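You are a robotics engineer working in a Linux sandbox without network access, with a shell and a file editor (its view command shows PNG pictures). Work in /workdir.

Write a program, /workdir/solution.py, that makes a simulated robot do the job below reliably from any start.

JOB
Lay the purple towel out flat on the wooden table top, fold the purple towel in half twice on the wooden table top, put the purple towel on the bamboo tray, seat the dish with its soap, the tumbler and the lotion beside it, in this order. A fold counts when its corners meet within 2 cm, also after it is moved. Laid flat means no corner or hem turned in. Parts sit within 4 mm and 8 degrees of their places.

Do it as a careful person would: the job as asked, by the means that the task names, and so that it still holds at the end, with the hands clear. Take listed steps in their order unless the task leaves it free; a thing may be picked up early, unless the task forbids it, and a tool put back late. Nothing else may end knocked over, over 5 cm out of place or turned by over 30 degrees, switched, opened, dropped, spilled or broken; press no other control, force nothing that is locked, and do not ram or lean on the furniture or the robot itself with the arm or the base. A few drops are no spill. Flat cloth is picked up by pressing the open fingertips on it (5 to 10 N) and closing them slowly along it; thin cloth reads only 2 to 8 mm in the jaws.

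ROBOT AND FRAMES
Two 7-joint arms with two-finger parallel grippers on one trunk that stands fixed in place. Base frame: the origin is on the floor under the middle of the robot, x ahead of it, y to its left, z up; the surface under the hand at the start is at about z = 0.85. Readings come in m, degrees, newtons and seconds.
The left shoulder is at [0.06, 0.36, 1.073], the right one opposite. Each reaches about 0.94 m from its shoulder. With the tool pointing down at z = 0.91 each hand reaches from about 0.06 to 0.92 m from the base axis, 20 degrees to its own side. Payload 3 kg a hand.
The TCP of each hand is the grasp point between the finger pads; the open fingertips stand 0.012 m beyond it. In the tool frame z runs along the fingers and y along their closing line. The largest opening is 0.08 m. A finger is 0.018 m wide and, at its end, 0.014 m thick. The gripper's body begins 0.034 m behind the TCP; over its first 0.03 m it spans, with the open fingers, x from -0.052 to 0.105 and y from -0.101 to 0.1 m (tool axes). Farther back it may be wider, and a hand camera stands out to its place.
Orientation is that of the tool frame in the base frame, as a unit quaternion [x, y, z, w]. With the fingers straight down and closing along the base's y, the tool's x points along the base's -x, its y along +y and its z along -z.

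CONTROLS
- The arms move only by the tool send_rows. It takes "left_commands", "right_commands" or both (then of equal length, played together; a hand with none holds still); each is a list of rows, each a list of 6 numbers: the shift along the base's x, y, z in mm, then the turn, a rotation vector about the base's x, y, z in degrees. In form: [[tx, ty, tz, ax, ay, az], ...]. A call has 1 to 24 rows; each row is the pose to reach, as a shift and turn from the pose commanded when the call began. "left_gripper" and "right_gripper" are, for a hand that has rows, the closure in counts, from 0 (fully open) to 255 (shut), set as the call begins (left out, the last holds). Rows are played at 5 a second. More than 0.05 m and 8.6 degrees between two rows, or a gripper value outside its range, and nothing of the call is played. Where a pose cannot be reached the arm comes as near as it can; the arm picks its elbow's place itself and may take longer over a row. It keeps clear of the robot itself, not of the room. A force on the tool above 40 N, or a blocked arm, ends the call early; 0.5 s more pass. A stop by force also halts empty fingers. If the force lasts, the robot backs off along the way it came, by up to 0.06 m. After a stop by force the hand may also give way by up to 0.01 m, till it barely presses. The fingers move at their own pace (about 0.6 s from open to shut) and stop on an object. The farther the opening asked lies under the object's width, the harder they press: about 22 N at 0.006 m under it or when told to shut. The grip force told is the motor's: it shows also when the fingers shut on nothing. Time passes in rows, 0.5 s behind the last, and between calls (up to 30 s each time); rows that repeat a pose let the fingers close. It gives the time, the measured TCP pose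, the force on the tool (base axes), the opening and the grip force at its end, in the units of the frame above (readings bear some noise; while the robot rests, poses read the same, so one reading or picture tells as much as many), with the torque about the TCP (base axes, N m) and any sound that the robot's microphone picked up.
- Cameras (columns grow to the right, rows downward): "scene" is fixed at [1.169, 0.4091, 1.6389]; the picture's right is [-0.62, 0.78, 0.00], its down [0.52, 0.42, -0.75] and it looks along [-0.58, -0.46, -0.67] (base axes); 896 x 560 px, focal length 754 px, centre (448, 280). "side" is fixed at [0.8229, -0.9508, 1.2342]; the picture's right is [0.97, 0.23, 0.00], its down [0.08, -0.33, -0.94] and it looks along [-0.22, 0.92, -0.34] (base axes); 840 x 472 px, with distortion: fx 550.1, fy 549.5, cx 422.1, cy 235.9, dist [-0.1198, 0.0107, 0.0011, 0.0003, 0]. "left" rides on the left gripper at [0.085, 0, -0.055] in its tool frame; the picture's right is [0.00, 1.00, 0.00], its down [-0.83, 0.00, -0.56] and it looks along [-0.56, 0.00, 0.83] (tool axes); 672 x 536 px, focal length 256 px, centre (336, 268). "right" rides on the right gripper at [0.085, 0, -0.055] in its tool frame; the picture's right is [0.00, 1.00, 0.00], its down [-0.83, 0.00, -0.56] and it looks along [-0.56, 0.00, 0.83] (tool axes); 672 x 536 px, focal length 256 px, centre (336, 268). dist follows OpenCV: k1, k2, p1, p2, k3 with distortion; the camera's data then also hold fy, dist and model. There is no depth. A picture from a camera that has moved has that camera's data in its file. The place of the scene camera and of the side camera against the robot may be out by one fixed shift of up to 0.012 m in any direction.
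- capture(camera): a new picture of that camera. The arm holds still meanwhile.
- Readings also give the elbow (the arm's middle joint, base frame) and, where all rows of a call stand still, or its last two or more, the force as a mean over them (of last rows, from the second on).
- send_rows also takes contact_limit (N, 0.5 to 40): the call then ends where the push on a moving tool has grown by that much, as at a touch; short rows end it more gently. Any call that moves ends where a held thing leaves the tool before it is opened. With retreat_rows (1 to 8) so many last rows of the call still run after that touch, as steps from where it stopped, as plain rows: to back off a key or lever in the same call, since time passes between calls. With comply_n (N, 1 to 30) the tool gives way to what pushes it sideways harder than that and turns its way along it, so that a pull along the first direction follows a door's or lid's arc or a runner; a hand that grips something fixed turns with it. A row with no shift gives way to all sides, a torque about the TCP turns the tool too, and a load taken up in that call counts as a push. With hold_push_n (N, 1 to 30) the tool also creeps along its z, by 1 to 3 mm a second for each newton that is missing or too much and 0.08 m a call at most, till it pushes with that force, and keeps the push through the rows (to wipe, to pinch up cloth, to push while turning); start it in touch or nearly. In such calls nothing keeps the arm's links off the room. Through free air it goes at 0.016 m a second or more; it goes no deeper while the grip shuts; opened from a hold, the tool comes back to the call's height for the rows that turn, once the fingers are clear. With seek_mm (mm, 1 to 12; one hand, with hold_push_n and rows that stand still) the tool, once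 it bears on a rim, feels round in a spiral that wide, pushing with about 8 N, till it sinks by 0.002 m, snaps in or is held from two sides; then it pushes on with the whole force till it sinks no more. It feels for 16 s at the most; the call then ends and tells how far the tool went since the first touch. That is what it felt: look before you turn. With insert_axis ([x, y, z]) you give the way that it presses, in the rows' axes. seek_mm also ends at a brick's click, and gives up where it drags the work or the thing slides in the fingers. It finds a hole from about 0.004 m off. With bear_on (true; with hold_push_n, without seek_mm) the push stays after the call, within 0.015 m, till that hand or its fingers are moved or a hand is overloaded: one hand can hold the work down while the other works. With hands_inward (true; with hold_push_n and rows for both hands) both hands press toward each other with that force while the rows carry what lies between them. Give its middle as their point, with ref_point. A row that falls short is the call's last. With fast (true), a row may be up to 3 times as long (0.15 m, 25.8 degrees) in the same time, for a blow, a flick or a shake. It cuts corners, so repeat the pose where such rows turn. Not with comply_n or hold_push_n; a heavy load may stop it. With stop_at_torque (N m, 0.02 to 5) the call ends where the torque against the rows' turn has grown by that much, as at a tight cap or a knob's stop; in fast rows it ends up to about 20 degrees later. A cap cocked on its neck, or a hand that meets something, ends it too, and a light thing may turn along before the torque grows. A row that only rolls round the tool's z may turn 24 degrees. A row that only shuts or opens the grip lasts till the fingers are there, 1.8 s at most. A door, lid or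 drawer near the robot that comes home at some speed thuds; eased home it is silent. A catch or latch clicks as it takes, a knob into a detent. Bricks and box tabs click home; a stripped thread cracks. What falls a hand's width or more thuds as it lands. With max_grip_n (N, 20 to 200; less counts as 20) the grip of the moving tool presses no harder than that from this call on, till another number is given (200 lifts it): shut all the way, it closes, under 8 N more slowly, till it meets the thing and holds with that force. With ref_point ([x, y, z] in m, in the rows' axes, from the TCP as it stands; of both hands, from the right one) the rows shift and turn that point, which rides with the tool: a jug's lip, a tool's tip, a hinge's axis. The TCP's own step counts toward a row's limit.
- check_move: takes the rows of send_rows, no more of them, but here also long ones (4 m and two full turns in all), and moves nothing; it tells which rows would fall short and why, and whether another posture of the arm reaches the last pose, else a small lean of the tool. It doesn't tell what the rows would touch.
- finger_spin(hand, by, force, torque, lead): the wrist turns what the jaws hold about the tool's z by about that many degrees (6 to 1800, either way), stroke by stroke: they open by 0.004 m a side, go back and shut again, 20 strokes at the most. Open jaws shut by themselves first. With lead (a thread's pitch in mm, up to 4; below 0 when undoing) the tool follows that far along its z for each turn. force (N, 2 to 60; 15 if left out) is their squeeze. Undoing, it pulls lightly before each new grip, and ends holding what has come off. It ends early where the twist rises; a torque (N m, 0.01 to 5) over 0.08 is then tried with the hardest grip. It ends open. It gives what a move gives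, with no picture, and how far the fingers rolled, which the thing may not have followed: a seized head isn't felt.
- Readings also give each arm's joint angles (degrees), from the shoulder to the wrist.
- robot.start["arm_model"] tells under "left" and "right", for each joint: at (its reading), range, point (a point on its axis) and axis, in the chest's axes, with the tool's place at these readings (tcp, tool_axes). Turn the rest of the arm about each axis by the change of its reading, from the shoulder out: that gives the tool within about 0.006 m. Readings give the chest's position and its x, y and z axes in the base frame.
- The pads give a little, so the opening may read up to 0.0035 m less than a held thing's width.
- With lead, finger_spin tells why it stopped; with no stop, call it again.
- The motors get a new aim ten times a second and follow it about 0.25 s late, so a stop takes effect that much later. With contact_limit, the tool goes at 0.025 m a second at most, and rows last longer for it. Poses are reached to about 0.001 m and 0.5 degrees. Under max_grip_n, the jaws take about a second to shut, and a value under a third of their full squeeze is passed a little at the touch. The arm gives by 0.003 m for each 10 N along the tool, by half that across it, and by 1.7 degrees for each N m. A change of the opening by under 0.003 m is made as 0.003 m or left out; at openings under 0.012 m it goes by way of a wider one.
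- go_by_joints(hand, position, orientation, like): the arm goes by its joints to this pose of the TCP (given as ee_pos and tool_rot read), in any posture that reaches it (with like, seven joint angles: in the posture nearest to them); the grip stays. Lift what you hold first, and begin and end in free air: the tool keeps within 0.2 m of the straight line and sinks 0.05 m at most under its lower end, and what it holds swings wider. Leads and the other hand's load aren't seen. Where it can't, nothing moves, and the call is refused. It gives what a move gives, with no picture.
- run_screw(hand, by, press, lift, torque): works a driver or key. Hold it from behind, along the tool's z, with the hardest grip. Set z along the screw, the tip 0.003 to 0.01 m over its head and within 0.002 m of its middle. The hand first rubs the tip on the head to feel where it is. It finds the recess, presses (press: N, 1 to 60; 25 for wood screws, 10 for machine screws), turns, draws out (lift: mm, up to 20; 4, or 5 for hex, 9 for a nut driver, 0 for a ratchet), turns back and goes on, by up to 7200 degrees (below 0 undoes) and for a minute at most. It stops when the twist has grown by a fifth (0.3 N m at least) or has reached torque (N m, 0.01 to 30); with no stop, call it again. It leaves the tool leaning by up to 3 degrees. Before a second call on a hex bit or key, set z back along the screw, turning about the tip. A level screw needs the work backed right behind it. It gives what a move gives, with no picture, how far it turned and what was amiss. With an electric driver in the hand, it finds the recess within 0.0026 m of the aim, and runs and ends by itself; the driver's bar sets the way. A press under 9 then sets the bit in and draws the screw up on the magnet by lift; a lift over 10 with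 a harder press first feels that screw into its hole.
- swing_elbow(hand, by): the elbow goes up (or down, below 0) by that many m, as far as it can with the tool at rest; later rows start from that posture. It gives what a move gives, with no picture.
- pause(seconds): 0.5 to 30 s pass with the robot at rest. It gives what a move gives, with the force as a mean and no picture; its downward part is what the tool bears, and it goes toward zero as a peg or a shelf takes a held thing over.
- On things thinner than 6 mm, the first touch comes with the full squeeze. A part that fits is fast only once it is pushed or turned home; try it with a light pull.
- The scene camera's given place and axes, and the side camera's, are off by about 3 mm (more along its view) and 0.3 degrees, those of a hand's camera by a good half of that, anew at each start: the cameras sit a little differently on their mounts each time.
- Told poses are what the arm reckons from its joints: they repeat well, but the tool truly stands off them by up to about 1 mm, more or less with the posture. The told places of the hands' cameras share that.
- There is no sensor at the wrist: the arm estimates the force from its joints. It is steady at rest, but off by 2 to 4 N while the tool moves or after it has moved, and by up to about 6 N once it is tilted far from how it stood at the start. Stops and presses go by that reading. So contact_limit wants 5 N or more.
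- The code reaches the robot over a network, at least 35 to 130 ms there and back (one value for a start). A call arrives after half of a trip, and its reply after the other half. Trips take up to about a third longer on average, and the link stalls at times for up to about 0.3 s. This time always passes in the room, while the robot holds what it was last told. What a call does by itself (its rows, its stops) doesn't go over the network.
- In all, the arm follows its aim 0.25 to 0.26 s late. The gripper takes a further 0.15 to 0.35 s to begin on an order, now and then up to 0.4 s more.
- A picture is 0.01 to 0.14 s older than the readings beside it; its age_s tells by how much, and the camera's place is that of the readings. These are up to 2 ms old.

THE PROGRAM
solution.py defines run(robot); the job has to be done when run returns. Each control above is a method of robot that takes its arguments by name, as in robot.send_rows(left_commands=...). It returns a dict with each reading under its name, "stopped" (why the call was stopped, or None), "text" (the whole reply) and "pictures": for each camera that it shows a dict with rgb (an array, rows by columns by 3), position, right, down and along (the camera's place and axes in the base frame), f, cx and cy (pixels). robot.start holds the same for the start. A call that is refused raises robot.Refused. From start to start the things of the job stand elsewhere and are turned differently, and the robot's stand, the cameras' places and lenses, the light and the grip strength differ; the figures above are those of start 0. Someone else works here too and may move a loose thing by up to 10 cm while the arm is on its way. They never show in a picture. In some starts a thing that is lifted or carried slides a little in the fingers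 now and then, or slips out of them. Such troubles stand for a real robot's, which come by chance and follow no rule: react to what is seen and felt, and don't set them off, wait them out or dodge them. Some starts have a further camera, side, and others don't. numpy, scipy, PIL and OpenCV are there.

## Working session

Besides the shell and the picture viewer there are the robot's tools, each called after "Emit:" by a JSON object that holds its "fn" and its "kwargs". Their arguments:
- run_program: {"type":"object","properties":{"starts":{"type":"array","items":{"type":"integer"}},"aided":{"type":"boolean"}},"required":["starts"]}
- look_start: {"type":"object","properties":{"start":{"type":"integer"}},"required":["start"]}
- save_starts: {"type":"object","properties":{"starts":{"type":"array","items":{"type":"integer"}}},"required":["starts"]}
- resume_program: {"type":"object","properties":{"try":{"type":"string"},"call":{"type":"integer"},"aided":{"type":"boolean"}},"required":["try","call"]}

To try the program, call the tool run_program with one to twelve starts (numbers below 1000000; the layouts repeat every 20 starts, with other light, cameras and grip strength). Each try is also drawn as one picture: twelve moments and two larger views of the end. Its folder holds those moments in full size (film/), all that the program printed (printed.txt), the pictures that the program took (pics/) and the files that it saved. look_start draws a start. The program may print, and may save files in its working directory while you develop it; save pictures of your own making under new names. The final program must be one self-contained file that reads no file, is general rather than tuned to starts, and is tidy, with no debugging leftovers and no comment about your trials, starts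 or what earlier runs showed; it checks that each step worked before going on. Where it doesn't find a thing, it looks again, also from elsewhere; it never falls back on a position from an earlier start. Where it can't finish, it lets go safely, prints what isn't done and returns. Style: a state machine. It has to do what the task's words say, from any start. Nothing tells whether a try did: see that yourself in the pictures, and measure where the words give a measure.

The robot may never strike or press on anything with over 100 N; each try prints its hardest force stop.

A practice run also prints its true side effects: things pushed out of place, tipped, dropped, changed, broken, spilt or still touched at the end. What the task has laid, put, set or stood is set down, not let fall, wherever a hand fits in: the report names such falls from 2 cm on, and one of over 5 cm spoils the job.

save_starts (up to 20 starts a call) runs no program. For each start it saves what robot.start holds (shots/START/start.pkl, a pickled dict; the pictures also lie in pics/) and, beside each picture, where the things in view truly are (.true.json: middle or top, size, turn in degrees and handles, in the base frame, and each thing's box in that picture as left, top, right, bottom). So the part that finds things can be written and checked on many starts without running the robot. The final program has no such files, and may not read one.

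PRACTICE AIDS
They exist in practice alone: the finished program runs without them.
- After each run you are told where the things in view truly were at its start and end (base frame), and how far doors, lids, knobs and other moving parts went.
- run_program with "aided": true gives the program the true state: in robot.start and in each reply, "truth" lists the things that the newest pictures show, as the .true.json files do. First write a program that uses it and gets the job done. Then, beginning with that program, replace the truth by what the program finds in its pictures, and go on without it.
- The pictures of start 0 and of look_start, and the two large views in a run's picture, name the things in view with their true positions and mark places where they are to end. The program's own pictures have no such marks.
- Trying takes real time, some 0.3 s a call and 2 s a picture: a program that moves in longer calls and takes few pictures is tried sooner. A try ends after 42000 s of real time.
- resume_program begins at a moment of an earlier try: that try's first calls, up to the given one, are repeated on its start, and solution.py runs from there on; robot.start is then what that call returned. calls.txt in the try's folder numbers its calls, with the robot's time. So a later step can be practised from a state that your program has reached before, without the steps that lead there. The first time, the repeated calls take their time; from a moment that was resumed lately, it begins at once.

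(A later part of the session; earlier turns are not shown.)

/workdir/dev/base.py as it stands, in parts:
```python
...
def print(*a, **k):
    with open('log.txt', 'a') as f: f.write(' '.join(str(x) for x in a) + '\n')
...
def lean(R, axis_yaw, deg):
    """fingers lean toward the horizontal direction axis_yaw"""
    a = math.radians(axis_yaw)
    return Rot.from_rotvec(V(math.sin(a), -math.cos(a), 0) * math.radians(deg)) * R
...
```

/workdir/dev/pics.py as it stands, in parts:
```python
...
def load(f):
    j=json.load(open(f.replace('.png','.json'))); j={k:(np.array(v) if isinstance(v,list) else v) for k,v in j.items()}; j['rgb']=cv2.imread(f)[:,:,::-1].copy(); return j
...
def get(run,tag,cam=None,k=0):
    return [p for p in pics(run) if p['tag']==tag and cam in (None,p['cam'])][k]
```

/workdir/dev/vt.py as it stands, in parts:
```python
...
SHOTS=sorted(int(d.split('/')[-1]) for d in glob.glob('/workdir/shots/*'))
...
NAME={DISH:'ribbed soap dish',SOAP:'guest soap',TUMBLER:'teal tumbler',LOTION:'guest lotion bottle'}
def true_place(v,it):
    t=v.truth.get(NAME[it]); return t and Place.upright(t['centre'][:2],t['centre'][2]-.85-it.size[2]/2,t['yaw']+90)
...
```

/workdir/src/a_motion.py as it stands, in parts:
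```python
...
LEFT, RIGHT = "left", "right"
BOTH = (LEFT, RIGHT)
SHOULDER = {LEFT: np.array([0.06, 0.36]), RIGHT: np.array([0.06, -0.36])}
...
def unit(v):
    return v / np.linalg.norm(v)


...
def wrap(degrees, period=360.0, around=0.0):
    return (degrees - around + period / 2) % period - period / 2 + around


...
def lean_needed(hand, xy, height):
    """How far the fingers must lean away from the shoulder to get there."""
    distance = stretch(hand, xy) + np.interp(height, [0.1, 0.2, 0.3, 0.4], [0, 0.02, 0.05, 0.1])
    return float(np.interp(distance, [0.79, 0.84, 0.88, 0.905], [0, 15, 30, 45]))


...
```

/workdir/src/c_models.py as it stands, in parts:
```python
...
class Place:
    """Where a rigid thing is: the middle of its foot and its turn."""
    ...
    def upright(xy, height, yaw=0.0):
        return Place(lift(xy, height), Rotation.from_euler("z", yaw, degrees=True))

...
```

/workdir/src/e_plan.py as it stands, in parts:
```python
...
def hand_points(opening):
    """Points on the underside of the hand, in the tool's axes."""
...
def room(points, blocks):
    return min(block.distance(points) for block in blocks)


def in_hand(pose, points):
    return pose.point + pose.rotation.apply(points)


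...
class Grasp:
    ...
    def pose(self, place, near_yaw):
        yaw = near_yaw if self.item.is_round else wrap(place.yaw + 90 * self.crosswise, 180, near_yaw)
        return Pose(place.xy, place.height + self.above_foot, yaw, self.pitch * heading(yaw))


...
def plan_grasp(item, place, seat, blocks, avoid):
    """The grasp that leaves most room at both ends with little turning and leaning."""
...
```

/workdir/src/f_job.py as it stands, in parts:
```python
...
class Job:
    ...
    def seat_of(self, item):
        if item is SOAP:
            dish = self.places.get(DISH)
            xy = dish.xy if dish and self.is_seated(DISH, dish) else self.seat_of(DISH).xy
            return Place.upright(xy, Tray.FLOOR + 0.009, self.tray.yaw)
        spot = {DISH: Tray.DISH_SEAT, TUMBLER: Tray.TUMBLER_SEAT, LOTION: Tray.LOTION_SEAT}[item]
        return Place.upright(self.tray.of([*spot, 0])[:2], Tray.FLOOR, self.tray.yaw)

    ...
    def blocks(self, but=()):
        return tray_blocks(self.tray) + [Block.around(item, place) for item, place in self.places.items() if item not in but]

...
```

```bash
cd /workdir; cat src/b_view.py src/c_models.py
```

```text
# ---------------------------------------------------------------- pictures

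def lift(xy, height):
    """Points on a level at this height over the table."""
    xy = np.asarray(xy, float)
    return np.concatenate([xy, np.full((*xy.shape[:-1], 1), TABLE_Z + height)], -1)


def box(xs, ys, zs):
    return np.array([(x, y, z) for x in xs for y in ys for z in zs], float)


def ramp(values, zero, one):
    return np.clip((values - zero) / (one - zero), 0, 1)


def sample(image, pixels):
    """The image between its pixels; zero outside it."""
    places = [pixels[..., 1] - 0.5, pixels[..., 0] - 0.5]
    return ndimage.map_coordinates(image, places, order=1)


@dataclass(frozen=True)
class Grid:
    """Square cells over a patch of the table; rows run along x and columns along y."""
    low: np.ndarray
    high: np.ndarray
    cell: float

    def points(self, height):
        xs, ys = (np.arange(a, b, self.cell) for a, b in zip(self.low, self.high))
        return lift(np.stack(np.meshgrid(xs, ys, indexing="ij"), -1), height)

    def xy(self, cells):
        return self.low + self.cell * np.asarray(cells)


class View:
    """A picture of a hand's camera, with how much each pixel looks like each material."""

    def __init__(self, picture, hand_pose, opening, mount=np.zeros(6)):
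        self.told_position = np.asarray(picture["position"], float)
        self.told_axes = np.array([picture["right"], picture["down"], picture["along"]], float)
        self.focal, self.centre = picture["f"], vec(picture["cx"], picture["cy"])
        self.remount(mount)
        self.clear = self.beside_hand(picture["rgb"].shape[:2], hand_pose, opening)
        self.colour = cv2.GaussianBlur(picture["rgb"].astype(np.float32), (0, 0), 0.7)
        self.looks = self.materials()

    def remount(self, mount):
        """Corrects the told camera by a shift and a turn in its own axes."""
        self.position = self.told_position + mount[:3] @ self.told_axes
        self.axes = Rotation.from_rotvec(mount[3:]).as_matrix() @ self.told_axes

    def project(self, points):
        local = (points - self.position) @ self.axes.T
        return self.centre + self.focal * local[..., :2] / np.maximum(local[..., 2:], 1e-3)

    def at(self, material, points):
        return sample(self.looks[material], self.project(points))

    def sees(self, points):
        return sample(self.clear, self.project(points)) > 0.99

    def beside_hand(self, size, hand_pose, opening):
        parts = [box((-0.028, 0.024), (-0.1, 0.1), (-0.036, -0.05))]
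        for side in (-1, 1):
            parts.append(np.vstack([
                box((-0.009, 0.009), side * (opening / 2 + vec(-0.001, 0.015)), (0.0115,)),
                box((-0.01, 0.011), side * (opening / 2 + vec(-0.001, 0.03)), (-0.034,))]))
        clear = np.ones(size, np.float32)
        for part in parts:
            pixels = self.project(hand_pose.point + hand_pose.rotation.apply(part))
            cv2.fillConvexPoly(clear, cv2.convexHull(pixels.astype(np.int32)), 0)
        return clear

    def materials(self):
        """Colours are taken relative to the wood, which fills most of every picture."""
        colour = np.log(self.colour + 4)
        light = colour[..., 1]
        red, blue = colour[..., 0] - light, colour[..., 2] - light
        wood = (red > 0.08) & (red < 0.5) & (blue < -0.27) & (self.clear > 0)
        if wood.mean() < 0.02:
            wood = self.clear > 0
        red, blue, light = (channel - np.median(channel[wood]) for channel in (red, blue, light))
        teal = ramp(red, -0.24, -0.42)
        peach = ramp(blue + red, 0.08, 0.16) * ramp(red, -0.09, -0.04) * ramp(blue, 0.04, 0.1) * ramp(blue, 0.45, 0.35)
        pale = ramp(red, -0.07, -0.12) * ramp(blue, 0.0, 0.08) * ramp(blue + red, 0.36, 0.28) * (1 - teal)
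        return {
            "light": light,
            "warmth": red - blue,
            "wood": ramp(blue - red - 0.5 * np.maximum(light, -0.3), 0.28, 0.18),
            "purple": ramp(np.minimum(0.95 * blue, blue + 1.2 * red), 0.22, 0.42),
            "teal": np.maximum(teal, ramp(light, -1.8, -2.4) * ramp(red, 0.0, -0.15)),
            "cream": pale * ramp(blue, 0.35, 0.28) * ramp(light, -0.05, 0.15),
            "white": pale * ramp(blue, 0.18, 0.26) * ramp(light, -0.05, 0.15),
            "peach": peach,
            "lotion": np.maximum(peach, pale * ramp(light, -0.15, 0.05))}


# ---------------------------------------------------------------- rigid things

@dataclass(frozen=True)
class Place:
    """Where a rigid thing is: the middle of its foot and its turn."""
    origin: np.ndarray
    turn: Rotation

    @staticmethod
    def upright(xy, height, yaw=0.0):
        return Place(lift(xy, height), Rotation.from_euler("z", yaw, degrees=True))

    @property
    def xy(self):
        return self.origin[:2]

    @property
    def height(self):
        return self.origin[2] - TABLE_Z

    @property
    def yaw(self):
        return bearing(self.turn.apply([1, 0, 0]))

    @property
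    def tilt(self):
        return math.degrees(math.acos(min(1.0, self.turn.apply([0, 0, 1])[2])))

    def of(self, points):
        return self.origin + np.asarray(points) @ self.turn.as_matrix().T

    def nudged(self, by):
        return Place(self.of(by[:3]), self.turn * Rotation.from_rotvec(by[3:]))


def circle(radius, z, centre=(0.0, 0.0)):
    return np.array([[*(centre + radius * heading(angle)), z] for angle in range(0, 360, 10)])


def rectangle(size, z, centre=(0.0, 0.0)):
    return np.array([[*(centre + vec(*size) * corner / 2), z] for corner in ((1, 1), (-1, 1), (-1, -1), (1, -1))])


def rounded(length, width, radius, z):
    return np.array([[*(vec(x * (length / 2 - radius), y * (width / 2 - radius)) + radius * heading(start + a)), z]
                     for x, y, start in ((1, 1, 0), (-1, 1, 90), (-1, -1, 180), (1, -1, 270))
                     for a in (0, 30, 60, 90)])


def along_loop(corners, spacing, measure=None):
    """Evenly spaced points on a closed polygon, each with the number of its side."""
    measure = corners if measure is None else measure
    lengths = np.linalg.norm(np.roll(measure, -1, 0) - measure, axis=1)
    ends = np.cumsum(lengths)
    run = np.arange(spacing / 2, ends[-1], spacing)
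    side = np.searchsorted(ends, run)
    share = 1 - (ends[side] - run) / lengths[side]
    return corners[side] + (np.roll(corners, -1, 0) - corners)[side] * share[:, None], side


def outward(tangents):
    return np.c_[tangents[:, 1], -tangents[:, 0]] / np.linalg.norm(tangents, axis=1, keepdims=True)


PROFILE_STEP = 0.5


def falls(values):
    return values[:, :-2] - values[:, 2:]


def find_edges(shape, place, view, reach):
    """Outline points of a shape, their normals in the picture, the edge's pixel and its clearness."""
    points, normals = shape.outline(place, view)
    pixels = view.project(place.of(points))
    steps = np.arange(-reach - 1, reach + 1.01, PROFILE_STEP)
    across = pixels[:, None] + normals[:, None] * steps[None, :, None]
    contrast = shape.contrast(view, across, fine=reach < 4)
    steps = steps[1:-1]
    best = 1 + np.argmax((contrast * np.exp(-0.5 * (steps / reach) ** 2))[:, 1:-1], axis=1)
    before, peak, after = (contrast[np.arange(len(points)), best + k] for k in (-1, 0, 1))
    between = np.clip(0.5 * (before - after) / np.minimum(before - 2 * peak + after, -1e-9), -1, 1)
    offsets = steps[best] + PROFILE_STEP * between
    seen = sample(view.clear, across).min(axis=1) > 0.99
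    clearness = np.clip(peak, 0, 1) * (peak >= 0.97 * np.maximum(before, after))
    return points[seen], normals[seen], (pixels + normals * offsets[:, None])[seen], clearness[seen]


def misses(place, view, edges):
    points, normals, pixels, _ = edges
    return np.sum((view.project(place.of(points)) - pixels) * normals, axis=1)


def fit(shape, guess, views, slack, reaches=(8, 5, 3, 2), mount_slack=()):
    """Moves a shape onto its edges in the views; slack is how freely it may shift and turn.

    With mount_slack the camera's seat on the hand is fitted as well.
    Gives the place, the share of the outline that met an edge, and the mount.
    """
    scale = vec(*slack, *mount_slack)
    state = np.zeros(len(scale))

    def placed(state):
        if len(mount_slack):
            for view in views:
                view.remount((state * scale)[6:])
        return guess.nudged((state * scale)[:6])

    def residuals(state):
        place = placed(state)
        parts = [np.sqrt(weight) * misses(place, view, found) for view, found, weight in zip(views, edges, weights)]
        return np.concatenate([*parts, state])

    for reach in reaches:
        edges = [find_edges(shape, placed(state), view, reach) for view in views]
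        for tolerance in (reach, reach / 2.5, reach / 4):
            place = placed(state)
            weights = [found[3] / (1 + (misses(place, view, found) / tolerance) ** 2) ** 2
                       for view, found in zip(views, edges)]
            now = residuals(state)
            slopes = np.array([(residuals(state + 1e-3 * k) - now) / 1e-3 for k in np.eye(len(state))]).T
            state = state - np.linalg.solve(slopes.T @ slopes, slopes.T @ now)
    place = placed(state)
    met = np.concatenate([(abs(misses(place, view, found)) < 1.3) & (found[3] > 0.2)
                          for view, found in zip(views, edges)])
    return place, met.sum() / max(len(met), 30), (state * scale)[6:]


def on_level(slide=0.02, turn=0.3, rise=1e-5):
    return slide, slide, rise, 1e-5, 1e-5, turn


class Tray:
    """The bamboo tray, known by the lit tops of its walls. The seats lie on its -y side."""
    SIZE = vec(0.25, 0.33)
    WALL, HEIGHT, FLOOR = 0.006, 0.026, 0.006
    DIVIDER_Y = -0.055
    BAY, BAY_SIZE = vec(0.0, 0.0535), vec(0.238, 0.211)
    DISH_SEAT, TUMBLER_SEAT, LOTION_SEAT = vec(-0.068, -0.108), vec(0.019, -0.108), vec(0.088, -0.108)

    def __init__(self):
        inside = self.SIZE - 2 * self.WALL
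        self.walls = [rectangle(self.SIZE, self.HEIGHT), rectangle(inside, self.HEIGHT)[::-1],
                      rectangle((inside[0], self.WALL), self.HEIGHT, (0, self.DIVIDER_Y))]
        seats = [rectangle((0.095, 0.067), 0.012, self.DISH_SEAT), rectangle((0.087, 0.059), 0.012, self.DISH_SEAT)[::-1],
                 circle(0.03, 0.014, self.TUMBLER_SEAT), circle(0.026, 0.014, self.TUMBLER_SEAT)[::-1],
                 circle(0.02, 0.02, self.LOTION_SEAT), circle(0.016, 0.02, self.LOTION_SEAT)[::-1]]
        points, tangents = [], []
        for loops, spacing in ((self.walls, 0.008), (seats, 0.004)):
            for loop in loops:
                on_loop, side = along_loop(loop, spacing)
                points.append(on_loop)
                tangents.append((np.roll(loop, -1, 0) - loop)[side])
        self.points, tangents = np.vstack(points), np.vstack(tangents)
        self.tangents = tangents / np.linalg.norm(tangents, axis=1, keepdims=True)

    def outline(self, place, view):
        ahead = view.project(place.of(self.points + 0.001 * self.tangents))
        return self.points, outward(view.project(place.of(self.points)) - ahead + 1e-9)

    def contrast(self, view, across, fine):
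        green = sample(view.colour[..., 1], across)
        covered = np.maximum(sample(view.looks["purple"], across), sample(view.looks["teal"], across))
        return falls(green) / (0.12 * green.max(axis=1, keepdims=True) + 5) * (covered.max(axis=1, keepdims=True) < 0.5)

    def search(self, view, grid):
        """The best match of thin bright lines to the walls, anywhere on the grid."""
        points = grid.points(self.HEIGHT)
        lines = cv2.morphologyEx(view.at("light", points), cv2.MORPH_TOPHAT, np.ones((7, 7), np.uint8))
        lines = (np.minimum(lines, 0.25) * view.at("wood", points) * view.sees(points)).astype(np.float32)
        middle = np.vstack([along_loop(rectangle(self.SIZE - self.WALL, 0), grid.cell)[0],
                            along_loop(rectangle((self.SIZE[0], 1e-4), 0, (0, self.DIVIDER_Y)), 2 * grid.cell)[0]])
        half = round(0.22 / grid.cell)
        best = (-1.0, None)
        for yaw in range(-30, 31, 2):
            pattern = np.zeros((2 * half + 1,) * 2, np.float32)
            cells = np.round(Place.upright((0, 0), 0, yaw).of(middle)[:, :2] / grid.cell).astype(int) + half
            pattern[cells[:, 0], cells[:, 1]] = 1 / len(cells)
            pattern = cv2.GaussianBlur(pattern, (0, 0), 0.8) - cv2.GaussianBlur(pattern, (0, 0), 5)
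            match = cv2.filter2D(lines, -1, pattern, borderType=cv2.BORDER_CONSTANT)
            if match.max() > best[0]:
                best = (match.max(), Place.upright(grid.xy(np.unravel_index(match.argmax(), match.shape)), 0, yaw))
        return best[1]


TRAY = Tray()


@dataclass(frozen=True, eq=False)
class Item:
    """One of the goods, long side along x: convex parts from the top down, and marks that show its materials."""
    name: str
    material: str
    parts: tuple
    marks: tuple
    is_round: bool

    @property
    def size(self):
        return np.ptp(np.vstack(self.parts), axis=0)

    def outline(self, place, view):
        points, normals, covers = [], [], []
        for part in self.parts:
            pixels = view.project(place.of(part)).astype(np.float32)
            hull = cv2.convexHull(pixels, returnPoints=False)[:, 0]
            spacing = max(2.0, cv2.arcLength(pixels[hull], True) / 120)
            on_hull, side = along_loop(part[hull], spacing, pixels[hull])
            shown = [all(cv2.pointPolygonTest(cover, pixel.tolist(), True) < -2 for cover in covers)
                     for pixel in view.project(place.of(on_hull))]
            points.append(on_hull[shown])
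            normals.append(outward((np.roll(pixels[hull], -1, 0) - pixels[hull])[side])[shown])
            covers.append(pixels[hull])
        return np.vstack(points), np.vstack(normals)

    def contrast(self, view, across, fine):
        like = sample(view.looks[self.material], across)
        change = np.linalg.norm([falls(sample(view.colour[..., k], across)) for k in range(3)], axis=0)
        ends = ndimage.maximum_filter1d(np.maximum(falls(like), 0), 3, axis=1)
        return change / (change + 15) * (np.minimum(2.5 * ends, 1) + (0.4 if fine else 0.2))

    def likeness(self, view, origins, yaw):
        """For each foot point: how well the marks show there and the surroundings differ."""
        turn = Rotation.from_euler("z", yaw, degrees=True)
        shown = [view.at(material, origins[:, None] + turn.apply(points)).mean(axis=1)
                 for material, points in self.marks]
        material, rim = self.marks[0]
        away = outward(np.roll(rim, -1, 0) - np.roll(rim, 1, 0))
        around = rim + 0.008 * np.c_[away, np.zeros(len(rim))]
        spill = view.at(material, origins[:, None] + turn.apply(around)).mean(axis=1)
        return np.prod(shown, axis=0) * (1 - 0.7 * spill)

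    def search(self, view, grid, height):
        """Likely places on the grid, the best first."""
        shows = cv2.blur(view.at(self.marks[0][0], grid.points(height + self.size[2])), (5, 5)) > 0.3
        origins = grid.points(height)[shows & view.sees(grid.points(height + self.size[2]))]
        if not len(origins):
            return []
        yaws = [0] if self.is_round else list(range(0, 180, 15))
        scores = np.array([self.likeness(view, origins, yaw) for yaw in yaws])
        places = []
        while len(places) < 3 and scores.max() > 0.15:
            turn, spot = np.unravel_index(scores.argmax(), scores.shape)
            places.append(Place.upright(origins[spot, :2], height, yaws[turn]))
            scores[:, np.linalg.norm(origins - origins[spot], axis=1) < 0.02] = 0
        return places


def band(length, width, radius, z):
    return along_loop(rounded(length, width, radius, z), 0.008)[0]


def bevelled(length, width, radius, levels):
    return np.vstack([rounded(length - 2 * inset, width - 2 * inset, radius - inset, z) for inset, z in levels])


def turned(levels):
    return np.vstack([circle(radius, z) for radius, z in levels])


DISH = Item("dish", "teal",
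            (bevelled(0.084, 0.056, 0.0012, ((0.001, 0), (0, 0.001), (0, 0.017), (0.001, 0.018))),),
            (("teal", band(0.08, 0.052, 0.002, 0.018)),), False)
SOAP = Item("soap", "cream",
            (bevelled(0.068, 0.044, 0.008, ((0.007, 0), (0.002, 0.002), (0, 0.007), (0, 0.017), (0.002, 0.022),
                                            (0.007, 0.024))),),
            (("cream", band(0.061, 0.037, 0.006, 0.022)), ("cream", band(0.04, 0.016, 0.006, 0.024))), False)
TUMBLER = Item("tumbler", "teal", (turned(((0.0245, 0), (0.028, 0.078))),),
               (("teal", circle(0.026, 0.078)), ("teal", circle(0.014, 0.03))), True)
LOTION = Item("lotion", "lotion",
              (turned(((0.009, 0.063), (0.009, 0.077), (0.008, 0.078))),
               turned(((0.014, 0), (0.015, 0.002), (0.015, 0.058), (0.0095, 0.062)))),
              (("white", circle(0.0065, 0.078)), ("peach", circle(0.013, 0.058))), True)
GOODS = (DISH, SOAP, TUMBLER, LOTION)


def locate(item, view, grid, height=0.005):
    """Where the item stands in this view, or None."""
    best = (0.3, None)
    for guess in item.search(view, grid, height):
        place, met, _ = fit(item, guess, [view], on_level(0.01, 1e-5 if item.is_round else 0.2, 0.002))
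        score = met * math.sqrt(item.likeness(view, place.origin[None], place.yaw)[0])
        if score > best[0]:
            best = (score, place)
    return best[1]


def held_place(item, view, expected):
    """Where the held item really is. It may have slid or swung in the fingers."""
    def tried(start):
        return fit(item, start, [view], (0.002, 0.0005, 0.003, 0.005, 0.04, 0.01), reaches=(3, 3, 2))[:2]

    place, met = tried(expected)
    if met > 0.8:
        return place, met
    middle = vec(0, 0, 0.75 * item.size[2])
    for ahead, down, swing in itertools.product((0, -0.004, 0.004), (0, 0.004, 0.008, 0.012), (0, -0.17, 0.17)):
        if ahead and swing:
            continue
        pivot = middle - Rotation.from_rotvec([0, swing, 0]).apply(middle)
        other, other_met = tried(expected.nudged(vec(*(pivot + [ahead, 0, -down]), 0, swing, 0)))
        if other_met > met + 0.08:
            place, met = other, other_met
    return place, met


def table_edge(view):
    """The x of the table's near edge: the first long step from the dull floor up to wood. None if not in view."""
    grid = Grid(view.position[:2] - [0.15, 0.3], view.position[:2] + [0.3, 0.3], 0.002)
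    points = grid.points(0)
    glow = view.at("light", points) + 2 * view.at("warmth", points)
    step = ndimage.gaussian_filter1d(glow, 1.5, axis=0, order=1) * np.roll(view.at("wood", points), -3, axis=0)
    known = ndimage.minimum_filter1d(view.sees(points), 11, axis=0, mode="constant")
    rows = np.array([np.percentile(row[seen], 35) if seen.sum() > 80 else 0 for row, seen in zip(step, known)])
    if rows.max() < 0.04:
        return None
    first = np.argmax(rows > max(0.04, 0.4 * rows.max()))
    return float(grid.low[0] + grid.cell * (first + rows[first:first + 5].argmax()))
```

```bash
cd /workdir; cat src/d_towel.py src/e_plan.py; cat dev/vt.py dev/log.py dev/mk.sh dev/pics.py dev/idmap.py
```

```text
# ---------------------------------------------------------------- the towel in the pictures

TOWEL_LENGTH, TOWEL_WIDTH = 0.36, 0.3


@dataclass(frozen=True)
class Outline:
    """The towel from above. Ahead is the one of its two axes that lies closer to x."""
    border: np.ndarray
    area: float
    whole: bool

    @property
    def ahead(self):
        return heading(wrap(cv2.minAreaRect(self.border.astype(np.float32))[2], 90))

    def corner(self, far, left):
        """The outermost point toward a corner; far and left are 1 or -1."""
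        out = self.border @ (far * self.ahead + left * left_of(self.ahead))
        return self.border[out > out.max() - 0.001].mean(axis=0)

    @property
    def corners(self):
        """Near right, far right, far left, near left."""
        return np.array([self.corner(*signs) for signs in ((-1, -1), (1, -1), (1, 1), (-1, 1))])

    @property
    def centre(self):
        return np.array(cv2.minAreaRect(self.border.astype(np.float32))[0])

    @property
    def size(self):
        return vec(np.ptp(self.border @ self.ahead), np.ptp(self.border @ left_of(self.ahead)))

    def shifted(self, by):
        """The border, moved outward by this much."""
        loop = self.border[::5]
        away = outward(np.roll(loop, -3, 0) - np.roll(loop, 3, 0) + 1e-9)
        return loop + by * away * np.sign(np.sum(away * (loop - self.centre)))

    def still_there(self, views, height):
        """True if these views show cloth just inside the outline."""
        inside = lift(self.shifted(-0.012), height)
        purple = np.concatenate([view.at("purple", inside)[view.sees(inside)] for view in views])
        return len(purple) < 20 or np.mean(purple > 0.5) > 0.85

    def stands_up(self, views, height):
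        """True if one of the views shows cloth well outside the outline, as where a corner is raised."""
        outside = lift(self.shifted(0.014), height)
        return any(np.sum(view.sees(outside) & (view.at("purple", outside) > 0.5)) >= 2 for view in views)


def towel_outline(views, grid, height):
    """The largest purple patch; each spot is judged by the camera that is most nearly over it."""
    points = grid.points(height)
    weights = [view.sees(points) / np.linalg.norm(points - view.position, axis=-1) ** 8 for view in views]
    purple = sum(w * view.at("purple", points) for w, view in zip(weights, views)) / (sum(weights) + 1e-9)
    patch = cv2.morphologyEx((purple > 0.5).astype(np.uint8), cv2.MORPH_OPEN, np.ones((2, 2), np.uint8), anchor=(0, 0))
    contours = cv2.findContours(((purple > 0.5) & (cv2.dilate(patch, np.ones((5, 5), np.uint8)) > 0)).astype(np.uint8),
                                cv2.RETR_EXTERNAL, cv2.CHAIN_APPROX_NONE)[0]
    if not contours:
        return None
    cells = max(contours, key=cv2.contourArea)
    area = cv2.contourArea(cells) * grid.cell ** 2
    if area < 0.008:
        return None
    cells = cells[:, 0, ::-1]
    unknown = ndimage.maximum_filter(sum(weights) == 0, 5, mode="constant", cval=True)
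    return Outline(grid.xy(cells), area, not unknown[cells[:, 0], cells[:, 1]].any())


def best_path(gain):
    """The column in each row that gives the greatest sum, moving one column a row at most."""
    totals = [gain[0]]
    for row in gain[1:]:
        totals.append(row + ndimage.maximum_filter1d(totals[-1], 3))
    path = [int(totals[-1].argmax())]
    for total in totals[-2::-1]:
        low = max(0, path[-1] - 1)
        path.append(low + int(total[low:path[-1] + 2].argmax()))
    return np.array(path[::-1])


def top_hem(view, outline, height):
    """Points along the free hem on top of the bundle, right to left. It casts a shadow on its far side."""
    ahead, left = outline.ahead, left_of(outline.ahead)
    along, across = np.arange(-0.19, 0.19, 0.002), np.arange(-0.09, 0.09, 0.001)
    xy = outline.centre + along[:, None, None] * left + across[None, :, None] * ahead
    light, purple = view.at("light", lift(xy, height)), view.at("purple", lift(xy, height)) > 0.5
    inside = ndimage.binary_erosion(ndimage.binary_closing(purple, np.ones((3, 5))), np.ones((1, 7)))
    share = np.cumsum(purple, axis=1) / np.maximum(purple.sum(axis=1, keepdims=True), 1)
    step = -ndimage.gaussian_filter(light, (1.2, 1.0), order=(0, 1))
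    gain = np.where(inside & (share > 0.45), np.clip(step, 0, 0.04), 0)
    path = best_path(gain)
    rows = np.arange(len(path))
    on_top = np.flatnonzero(purple[rows, np.maximum(path - 5, 0)])
    evidence = gain[rows, path]
    if len(on_top) < 100 or np.mean(evidence[on_top] > 0.01) < 0.5:
        return None
    curve = np.polyfit(along, across[path], 4, w=evidence)
    line = outline.centre + along[:, None] * left + np.polyval(curve, along)[:, None] * ahead
    return line[view.at("purple", lift(line - 0.004 * ahead, height)) > 0.5]


# ---------------------------------------------------------------- room for the hand

@dataclass(frozen=True)
class Block:
    """An upright box or cylinder that reaches from the table up to its top."""
    place: Place
    size: np.ndarray
    top: float
    is_round: bool = False

    @staticmethod
    def around(item, place):
        return Block(Place.upright(place.xy, 0, place.yaw), item.size[:2], place.height + item.size[2], item.is_round)

    def distance(self, points):
        local = abs(self.place.turn.inv().apply(points - self.place.origin)[:, :2])
        beside = np.linalg.norm(local, axis=1) - self.size[0] / 2 if self.is_round else (local - self.size / 2).max(axis=1)
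        return np.maximum(beside, points[:, 2] - TABLE_Z - self.top).min()


def tray_blocks(tray):
    """The walls, the divider and the folded towel."""
    x, y = (Tray.SIZE - Tray.WALL) / 2
    across, along = vec(Tray.SIZE[0], Tray.WALL), vec(Tray.WALL, Tray.SIZE[1])
    parts = [((0, y), across, Tray.HEIGHT), ((0, -y), across, Tray.HEIGHT), ((0, Tray.DIVIDER_Y), across, Tray.HEIGHT),
             ((x, 0), along, Tray.HEIGHT), ((-x, 0), along, Tray.HEIGHT), (Tray.BAY, Tray.BAY_SIZE - 0.03, 0.045)]
    return [Block(Place.upright(tray.of([*centre, 0])[:2], 0, tray.yaw), size, top) for centre, size, top in parts]


def hand_points(opening):
    """Points on the underside of the hand, in the tool's axes."""
    body = [box((-0.028, 0, 0.028), np.linspace(-0.102, 0.102, 21), (-0.034, -0.06)),
            box((-0.052, -0.04), (-0.018, 0, 0.018), (-0.038, -0.06)),
            box(np.linspace(0.04, 0.106, 7), (-0.016, 0, 0.016), (-0.037,))]
    fingers = [box((-0.009, 0, 0.009), side * (opening / 2 + thick * vec(0, 0.5, 1)), (z,)) for side in (-1, 1)
               for thick, z in ((0.014, FINGERTIP), (0.014, -0.005), (0.021, -0.012), (0.027, -0.018))]
    return np.vstack(body + fingers)


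def room(points, blocks):
    return min(block.distance(points) for block in blocks)


def in_hand(pose, points):
    return pose.point + pose.rotation.apply(points)


@dataclass(frozen=True)
class Grasp:
    """How the right hand takes an item and how it is turned at the seat."""
    item: Item
    above_foot: float
    crosswise: bool
    pick_yaw: float
    seat_yaw: float
    pitch: float

    @property
    def width(self):
        return self.item.size[0 if self.crosswise else 1]

    def pose(self, place, near_yaw):
        yaw = near_yaw if self.item.is_round else wrap(place.yaw + 90 * self.crosswise, 180, near_yaw)
        return Pose(place.xy, place.height + self.above_foot, yaw, self.pitch * heading(yaw))


GRIP_HEIGHTS = {DISH: (0.02,), SOAP: (0.025,), TUMBLER: (0.064,), LOTION: (0.054, 0.059)}
APPROACH_GAP, RELEASE_GAP = 0.012, 0.008


def plan_grasp(item, place, seat, blocks, avoid):
    """The grasp that leaves most room at both ends with little turning and leaning."""
    def yaws(at, crosswise):
        if item.is_round:
            return range(-90, 211, 30)
        first = wrap(at.yaw + 90 * crosswise, 180, -15)
        return [yaw for yaw in (first, first + 180) if yaw < 215]

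    def merit(grasp, at, yaw, gap):
        pose = grasp.pose(at, yaw)
        clear = room(in_hand(pose, hand_points(grasp.width + gap)), blocks)
        needed = lean_needed(RIGHT, pose.xy, pose.height + 0.05)
        short = max(0.0, needed - pose.lean @ unit(pose.xy - SHOULDER[RIGHT])) if needed else 0.0
        camera = at.xy - 0.055 * heading(yaw)
        hidden = room(lift([camera], 0.065), blocks) < 0.008
        return 1000 * min(clear, 0.005) + 100 * min(clear, 0.02) - short - 2 * hidden

    best = (-np.inf, None)
    for above_foot, crosswise, pitch in itertools.product(
            GRIP_HEIGHTS[item], (False, True) if item is SOAP else (False,), (0, -10, 10, -20, 20, -30, 30)):
        grasp = Grasp(item, above_foot, crosswise, 0, 0, pitch)
        picks = {yaw: merit(grasp, place, yaw, APPROACH_GAP) for yaw in yaws(place, crosswise)}
        puts = {yaw: merit(grasp, seat, yaw, RELEASE_GAP) for yaw in yaws(seat, crosswise)}
        for (pick_yaw, pick), (seat_yaw, put) in itertools.product(picks.items(), puts.items()):
            effort = abs(pitch) / 15 + abs(pick_yaw - seat_yaw) / 90 + abs(seat_yaw - 60) / 200 + 2 * crosswise
            tried = any(abs(other.pick_yaw - pick_yaw) < 15 and other.pitch == pitch for other in avoid)
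            score = pick + put - effort - 20 * tried - 30 * above_foot
            if score > best[0]:
                best = (score, replace(grasp, pick_yaw=pick_yaw, seat_yaw=seat_yaw, pitch=pitch))
    return best[1]


def passing_height(start, end, points, blocks):
    """The lowest height at which these points of the tool pass over everything on the way."""
    height = max(start.height, end.height)
    way = [start.toward(end, share) for share in np.linspace(0, 1, 25)]
    while min(room(in_hand(pose.at(height), points), blocks) for pose in way) < 0.015 and height < 0.25:
        height += 0.01
    return height
import sys,json,glob,pickle; sys.path.insert(0,'/workdir/dev')
from pics import *; from mont import mont
for _f in sorted(glob.glob('/workdir/src/[a-f]_*.py')): exec(compile(open(_f).read(),_f,'exec'))
def view_of(p,mount=np.zeros(6)):
    i=p['info']; pic=load(p['file']); v=View(pic,Pose.measured(i['tcp'],i['q'],0),i.get('open',0.08),mount); v.rgb=pic['rgb']; v.truth={t['name']:t for t in i['truth']}; v.hand=Pose.measured(i['tcp'],i['q'],0); return v
def start_view(s,h):
    st=pickle.load(open(f'/workdir/shots/{s}/start.pkl','rb')); v=View(st['pictures'][h],Pose.measured(st[h+'_ee_pos'],st[h+'_tool_rot'],0),0.08); v.rgb=st['pictures'][h]['rgb']; v.truth={}
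    for f in glob.glob(f'/workdir/shots/{s}/pics/*.true.json'):
        j=json.load(open(f))
        for t in (j if isinstance(j,list) else j.get('things',[])): v.truth[t['name']]=t
    return v
SHOTS=sorted(int(d.split('/')[-1]) for d in glob.glob('/workdir/shots/*'))
def mm(v): return np.round(np.array(v)*1000,1).tolist()
def draw(v,shape,place,col=(0,0,255),z=1,im=None):
    if im is None: im=cv2.resize(v.rgb[:,:,::-1],None,fx=z,fy=z,interpolation=cv2.INTER_CUBIC)
    P,_=shape.outline(place,v)
    for q in v.project(place.of(P)): cv2.circle(im,(int((q[0]*z-.5)*16),int((q[1]*z-.5)*16)),12,col,-1,cv2.LINE_AA,4)
    return im
NAME={DISH:'ribbed soap dish',SOAP:'guest soap',TUMBLER:'teal tumbler',LOTION:'guest lotion bottle'}
def true_place(v,it):
    t=v.truth.get(NAME[it]); return t and Place.upright(t['centre'][:2],t['centre'][2]-.85-it.size[2]/2,t['yaw']+90)
MOUNT={0:[-1.1,0.2,3.3,1.1,0.7,-1.0],2:[0.9,2.0,-2.9,-1.8,4.1,0.5],5:[-0.1,0.3,-1.3,-1.3,-2.4,-1.6],8:[-1.5,0.1,1.2,-3.8,3.3,-0.8],12:[-0.8,0.5,-2.9,-1.1,-2.5,-0.5],13:[-0.2,0.6,3.9,-2.3,-0.9,1.1],17:[-1.4,-1.0,-0.3,1.1,-2.8,2.1],18:[0.5,0.8,-2.3,-2.3,0.9,0.8]}


def log(*a):
    with open('log.txt', 'a') as f: f.write(' '.join(str(x) for x in a) + '\n')
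def mm(v): return np.round(np.array(v) * 1000).astype(int).tolist()
def m1(v): return np.round(np.array(v) * 1000, 1).tolist()
def truth(r, name):
    for t in r.get('truth', []):
        if t['name'] == name: return t
_send = Arms.send
def _logged(self, rows, jaws=None, **o):
    ok = _send(self, rows, jaws, **o)
    if not ok: log('   !!', 't%.0f' % self.reply['time'], (self.reply['stopped'] or '')[:90], [l[:200] for l in self.reply['text'].split('\n') if 'out of reach' in l])
    return ok
Arms.send = _logged
mk () 
{ 
    ( echo "import json";
    echo "STARTS = $1";
    shift;
    cat src/a_motion.py dev/log.py dev/idmap.py "$@" ) > solution.py;
    python -c "import ast;ast.parse(open('solution.py').read())"
}
import json,glob,os,cv2,numpy as np
def pics(run):
    """list of (tag, cam, picture dict, info) for the PIC lines of a run folder"""
    files=[f for f in sorted(glob.glob(f'runs/{run}/pics/*.png')) if not os.path.basename(f).startswith('000_')]
    out=[]; k=0
    for l in open(f'runs/{run}/log.txt'):
        if not l.startswith('PIC '): continue
        head=l[:l.index('{')].split(); info=json.loads(l[l.index('{'):])
        if 'open' in head: info['open']=float(head[-1]); head=head[:-2]
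        out.append(dict(tag=' '.join(head[2:-1]),cam=head[-1],file=files[k],info=info)); k+=1
    return out
def load(f):
    j=json.load(open(f.replace('.png','.json'))); j={k:(np.array(v) if isinstance(v,list) else v) for k,v in j.items()}; j['rgb']=cv2.imread(f)[:,:,::-1].copy(); return j
def tr(p,name):
    for t in p['info']['truth']:
        if t['name']==name: return t
def get(run,tag,cam=None,k=0):
    return [p for p in pics(run) if p['tag']==tag and cam in (None,p['cam'])][k]
IDS = {(1.1599, 0.4902, 2.0542, 0.651): 3, (1.1158, 0.1741, 1.684, 0.591): 131, (1.4078, 0.7118, 1.7382, 0.5827): 8, (1.1352, 0.3932, 2.0414, 0.5899): 231, (1.0558, 0.6006, 1.6828, 0.5731): 5, (1.3373, 0.0536, 1.6592, 0.5735): 17, (1.0413, 0.3353, 1.6711, 0.4089): 71, (1.23, 0.5099, 2.0178, 0.5369): 9, (1.0274, 0.3761, 1.6558, 0.3349): 151, (1.17, -0.0119, 1.6773, 0.6463): 2, (1.0373, 0.5074, 1.5282, 0.5781): 11, (1.2421, 0.4654, 1.6037, 0.5741): 25, (1.046, 0.35, 1.7023, 0.6708): 13, (1.0547, 0.4183, 1.6966, 0.5504): 6, (0.8836, 0.3502, 1.7674, 0.5028): 211, (1.1078, 0.5365, 1.5772, 0.5075): 14, (1.0852, 0.2265, 1.757, 0.5961): 19, (0.7081, 0.5312, 1.7111, 0.3343): 171, (1.1298, -0.0944, 1.7124, 0.6367): 51, (1.5422, 0.2473, 1.7043, 0.589): 111, (1.3114, 0.2525, 1.6668, 0.469): 52, (1.323, 0.1595, 1.5081, 0.5105): 7, (1.169, 0.4091, 1.6389, 0.5576): 0, (1.4512, 0.2178, 1.8381, 0.5221): 31, (1.1458, 0.0072, 1.7428, 0.6176): 10, (0.9413, 0.5191, 1.7534, 0.4614): 18, (1.0659, 0.4378, 1.7124, 0.5169): 15, (1.0307, -0.4562, 1.6829, 0.5081): 91, (1.1768, 0.4769, 1.7104, 0.4845): 32, (0.8285, -0.6225, 1.5323, 0.479): 45, (1.2512, 0.1742, 1.7332, 0.5733): 12, (1.0371, 0.5416, 1.6987, 0.5443): 16, (0.8372, -0.6077, 1.6026, 0.5571): 4, (0.3666, -0.6901, 1.52, 0.5688): 1, (1.2238, -0.1554, 1.6057, 0.5065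): 191}
def start_id(robot):
    s = robot.start
    return IDS.get(tuple(round(float(x), 4) for x in list(s['pictures']['scene']['position']) + [s['left_ee_pos'][0]]))
```

View /workdir/start0/pics/000_scene.png

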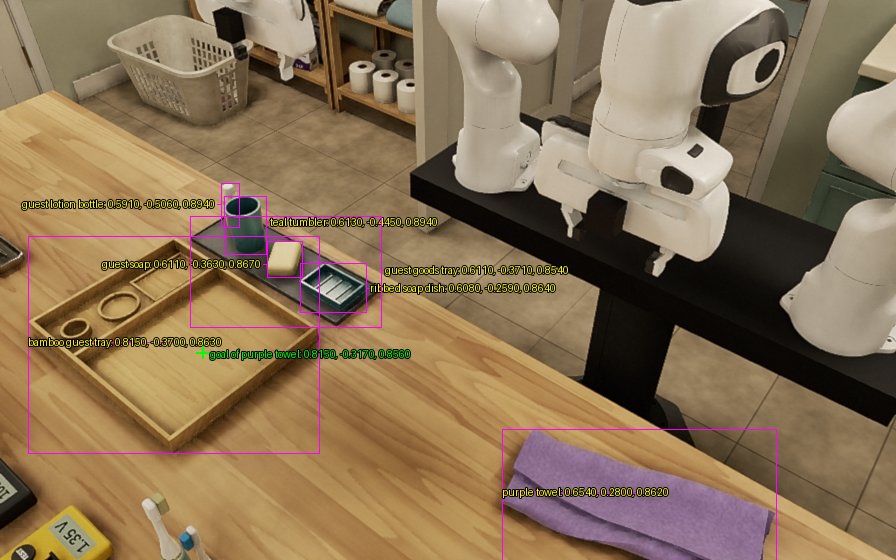

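```bash
cd /workdir; cat > dev/t_plan.py <<'EOF'
exec(open('/workdir/dev/vt.py').read())
import time
def scene(s):
    T={}
    for f in glob.glob(f'/workdir/shots/{s}/pics/*.true.json'):
        j=json.load(open(f))
        for t in (j if isinstance(j,list) else j.get('things',[])): T[t['name']]=t
    return T
class V: pass
for s in [x for x in SHOTS if x<20]:
    T=scene(s); v=V(); v.truth=T
    if any(NAME[i] not in T for i in GOODS) or 'bamboo guest tray' not in T: print(s,'missing'); continue
    class R: start={h+k:val for h in BOTH for k,val in (('_ee_pos',[0,0,1]),('_tool_rot',[0,1,0,0]))}
    job=Job(R); t=T['bamboo guest tray']; job.tray=Place.upright(t['centre'][:2],0,wrap(t['yaw'],90))
    job.places={i:true_place(v,i) for i in GOODS}
    out=[]
    for it in GOODS:
        under=(it,DISH) if it is SOAP else (it,)
        t0=time.time(); g=plan_grasp(it,job.places[it],job.seat_of(it),job.blocks(under),[]); dt=time.time()-t0
        cl=[]; sh=[]
        for at,yaw,gap in ((job.places[it],g.pick_yaw,APPROACH_GAP),(job.seat_of(it),g.seat_yaw,RELEASE_GAP)):
            p=g.pose(at,yaw); cl.append(round(1000*room(in_hand(p,hand_points(g.width+gap)),job.blocks(under))))
            sh.append(round(lean_needed(RIGHT,p.xy,p.height)-p.lean@unit(p.xy-SHOULDER[RIGHT])) if lean_needed(RIGHT,p.xy,p.height) else 0)
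        out.append(f"{it.name[:3]} {g.pick_yaw:.0f}>{g.seat_yaw:.0f} p{g.pitch} h{g.above_foot*1000:.0f}{'X' if g.crosswise else ''} c{cl} s{sh[1]}")
        job.places[it]=job.seat_of(it)
    print(s,' | '.join(out),f'{dt:.1f}s')
EOF
python dev/t_plan.py
```

```text
0 dis -89>0 p0 h20 c[14, 4] s0 | soa 36>0 p-30 h25 c[12, 10] s0 | tum 30>30 p0 h64 c[20, 22] s0 | lot 180>180 p-20 h59 c[81, -1] s-1 0.2s
1 dis 88>180 p0 h20 c[14, 4] s0 | soa 33>0 p-30 h25 c[12, 10] s0 | tum 60>60 p0 h64 c[20, 19] s0 | lot 150>150 p0 h59 c[53, 15] s0 0.2s
2 dis -89>0 p0 h20 c[14, 4] s0 | soa 36>0 p0 h25 c[9, 10] s0 | tum 60>60 p0 h64 c[17, 19] s0 | lot 150>150 p0 h59 c[50, 15] s0 0.2s
3 dis 88>180 p0 h20 c[14, 4] s0 | soa 33>0 p-30 h25 c[11, 10] s0 | tum 60>60 p0 h64 c[20, 19] s0 | lot 150>150 p0 h59 c[51, 15] s0 0.2s
4 dis 87>0 p0 h20 c[14, 4] s0 | soa 32>0 p-30 h25 c[12, 10] s0 | tum 60>60 p0 h64 c[20, 19] s0 | lot 150>150 p-10 h59 c[57, 9] s-7 0.2s
5 dis 94>180 p0 h20 c[14, 4] s0 | soa 39>0 p-30 h25 c[11, 10] s0 | tum 60>60 p0 h64 c[20, 19] s0 | lot 150>150 p-10 h59 c[47, 9] s-6 0.2s
6 dis 85>0 p0 h20 c[14, 4] s0 | soa 30>0 p-30 h25 c[12, 10] s0 | tum 60>60 p0 h64 c[20, 19] s0 | lot 150>150 p0 h59 c[53, 15] s0 0.2s
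7 dis -87>0 p0 h20 c[14, 4] s0 | soa 38>0 p-30 h25 c[11, 10] s0 | tum 60>60 p0 h64 c[20, 19] s0 | lot 150>150 p0 h59 c[51, 15] s0 0.2s
8 dis 90>180 p0 h20 c[14, 4] s0 | soa 35>0 p-30 h25 c[10, 10] s0 | tum 90>90 p0 h64 c[21, 19] s0 | lot 150>150 p0 h59 c[26, 15] s0 0.2s
9 dis 89>0 p0 h20 c[14, 4] s0 | soa 34>0 p-30 h25 c[12, 10] s0 | tum 60>60 p0 h64 c[20, 19] s0 | lot 150>150 p0 h59 c[53, 15] s0 0.2s
10 dis 87>0 p0 h20 c[14, 4] s0 | soa 32>0 p-30 h25 c[13, 10] s0 | tum 60>60 p0 h64 c[20, 19] s0 | lot 150>150 p0 h59 c[53, 15] s0 0.2s
11 dis 87>0 p0 h20 c[14, 4] s0 | soa 32>0 p-30 h25 c[12, 10] s0 | tum 60>60 p0 h64 c[20, 19] s0 | lot 150>150 p0 h59 c[53, 15] s0 0.2s
12 dis 87>0 p0 h20 c[14, 4] s0 | soa 32>0 p-30 h25 c[13, 10] s0 | tum 60>60 p0 h64 c[20, 19] s0 | lot 180>180 p-20 h59 c[74, -1] s-2 0.2s
13 dis -88>0 p0 h20 c[15, 4] s0 | soa -82>-90 p0 h25X c[19, 2] s0 | tum 60>60 p0 h64 c[22, 19] s0 | lot 150>150 p0 h59 c[53, 15] s0 0.2s
14 dis -88>0 p0 h20 c[14, 4] s0 | soa 37>0 p-30 h25 c[12, 10] s0 | tum 60>60 p0 h64 c[20, 19] s0 | lot 150>150 p-10 h59 c[57, 9] s-7 0.3s
15 dis 89>180 p0 h20 c[14, 4] s0 | soa 34>0 p-30 h25 c[12, 10] s0 | tum 60>60 p0 h64 c[20, 19] s0 | lot 150>150 p0 h59 c[50, 15] s0 0.3s
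16 dis 88>0 p0 h20 c[14, 4] s0 | soa 33>0 p-30 h25 c[13, 10] s0 | tum 60>60 p0 h64 c[20, 19] s0 | lot 150>150 p-10 h59 c[57, 9] s-7 0.2s
17 dis 88>180 p0 h20 c[14, 4] s0 | soa 33>0 p-30 h25 c[11, 10] s0 | tum 60>60 p0 h64 c[20, 19] s0 | lot 180>180 p-20 h59 c[66, -1] s-3 0.2s
18 dis 86>0 p0 h20 c[14, 4] s0 | soa 31>0 p-30 h25 c[12, 10] s0 | tum 60>60 p0 h64 c[20, 19] s0 | lot 150>150 p0 h59 c[53, 15] s0 0.2s
19 dis -90>0 p0 h20 c[15, 4] s0 | soa 35>0 p-30 h25 c[12, 10] s0 | tum 60>60 p0 h64 c[20, 19] s0 | lot 150>150 p0 h59 c[53, 15] s0 0.2s
```

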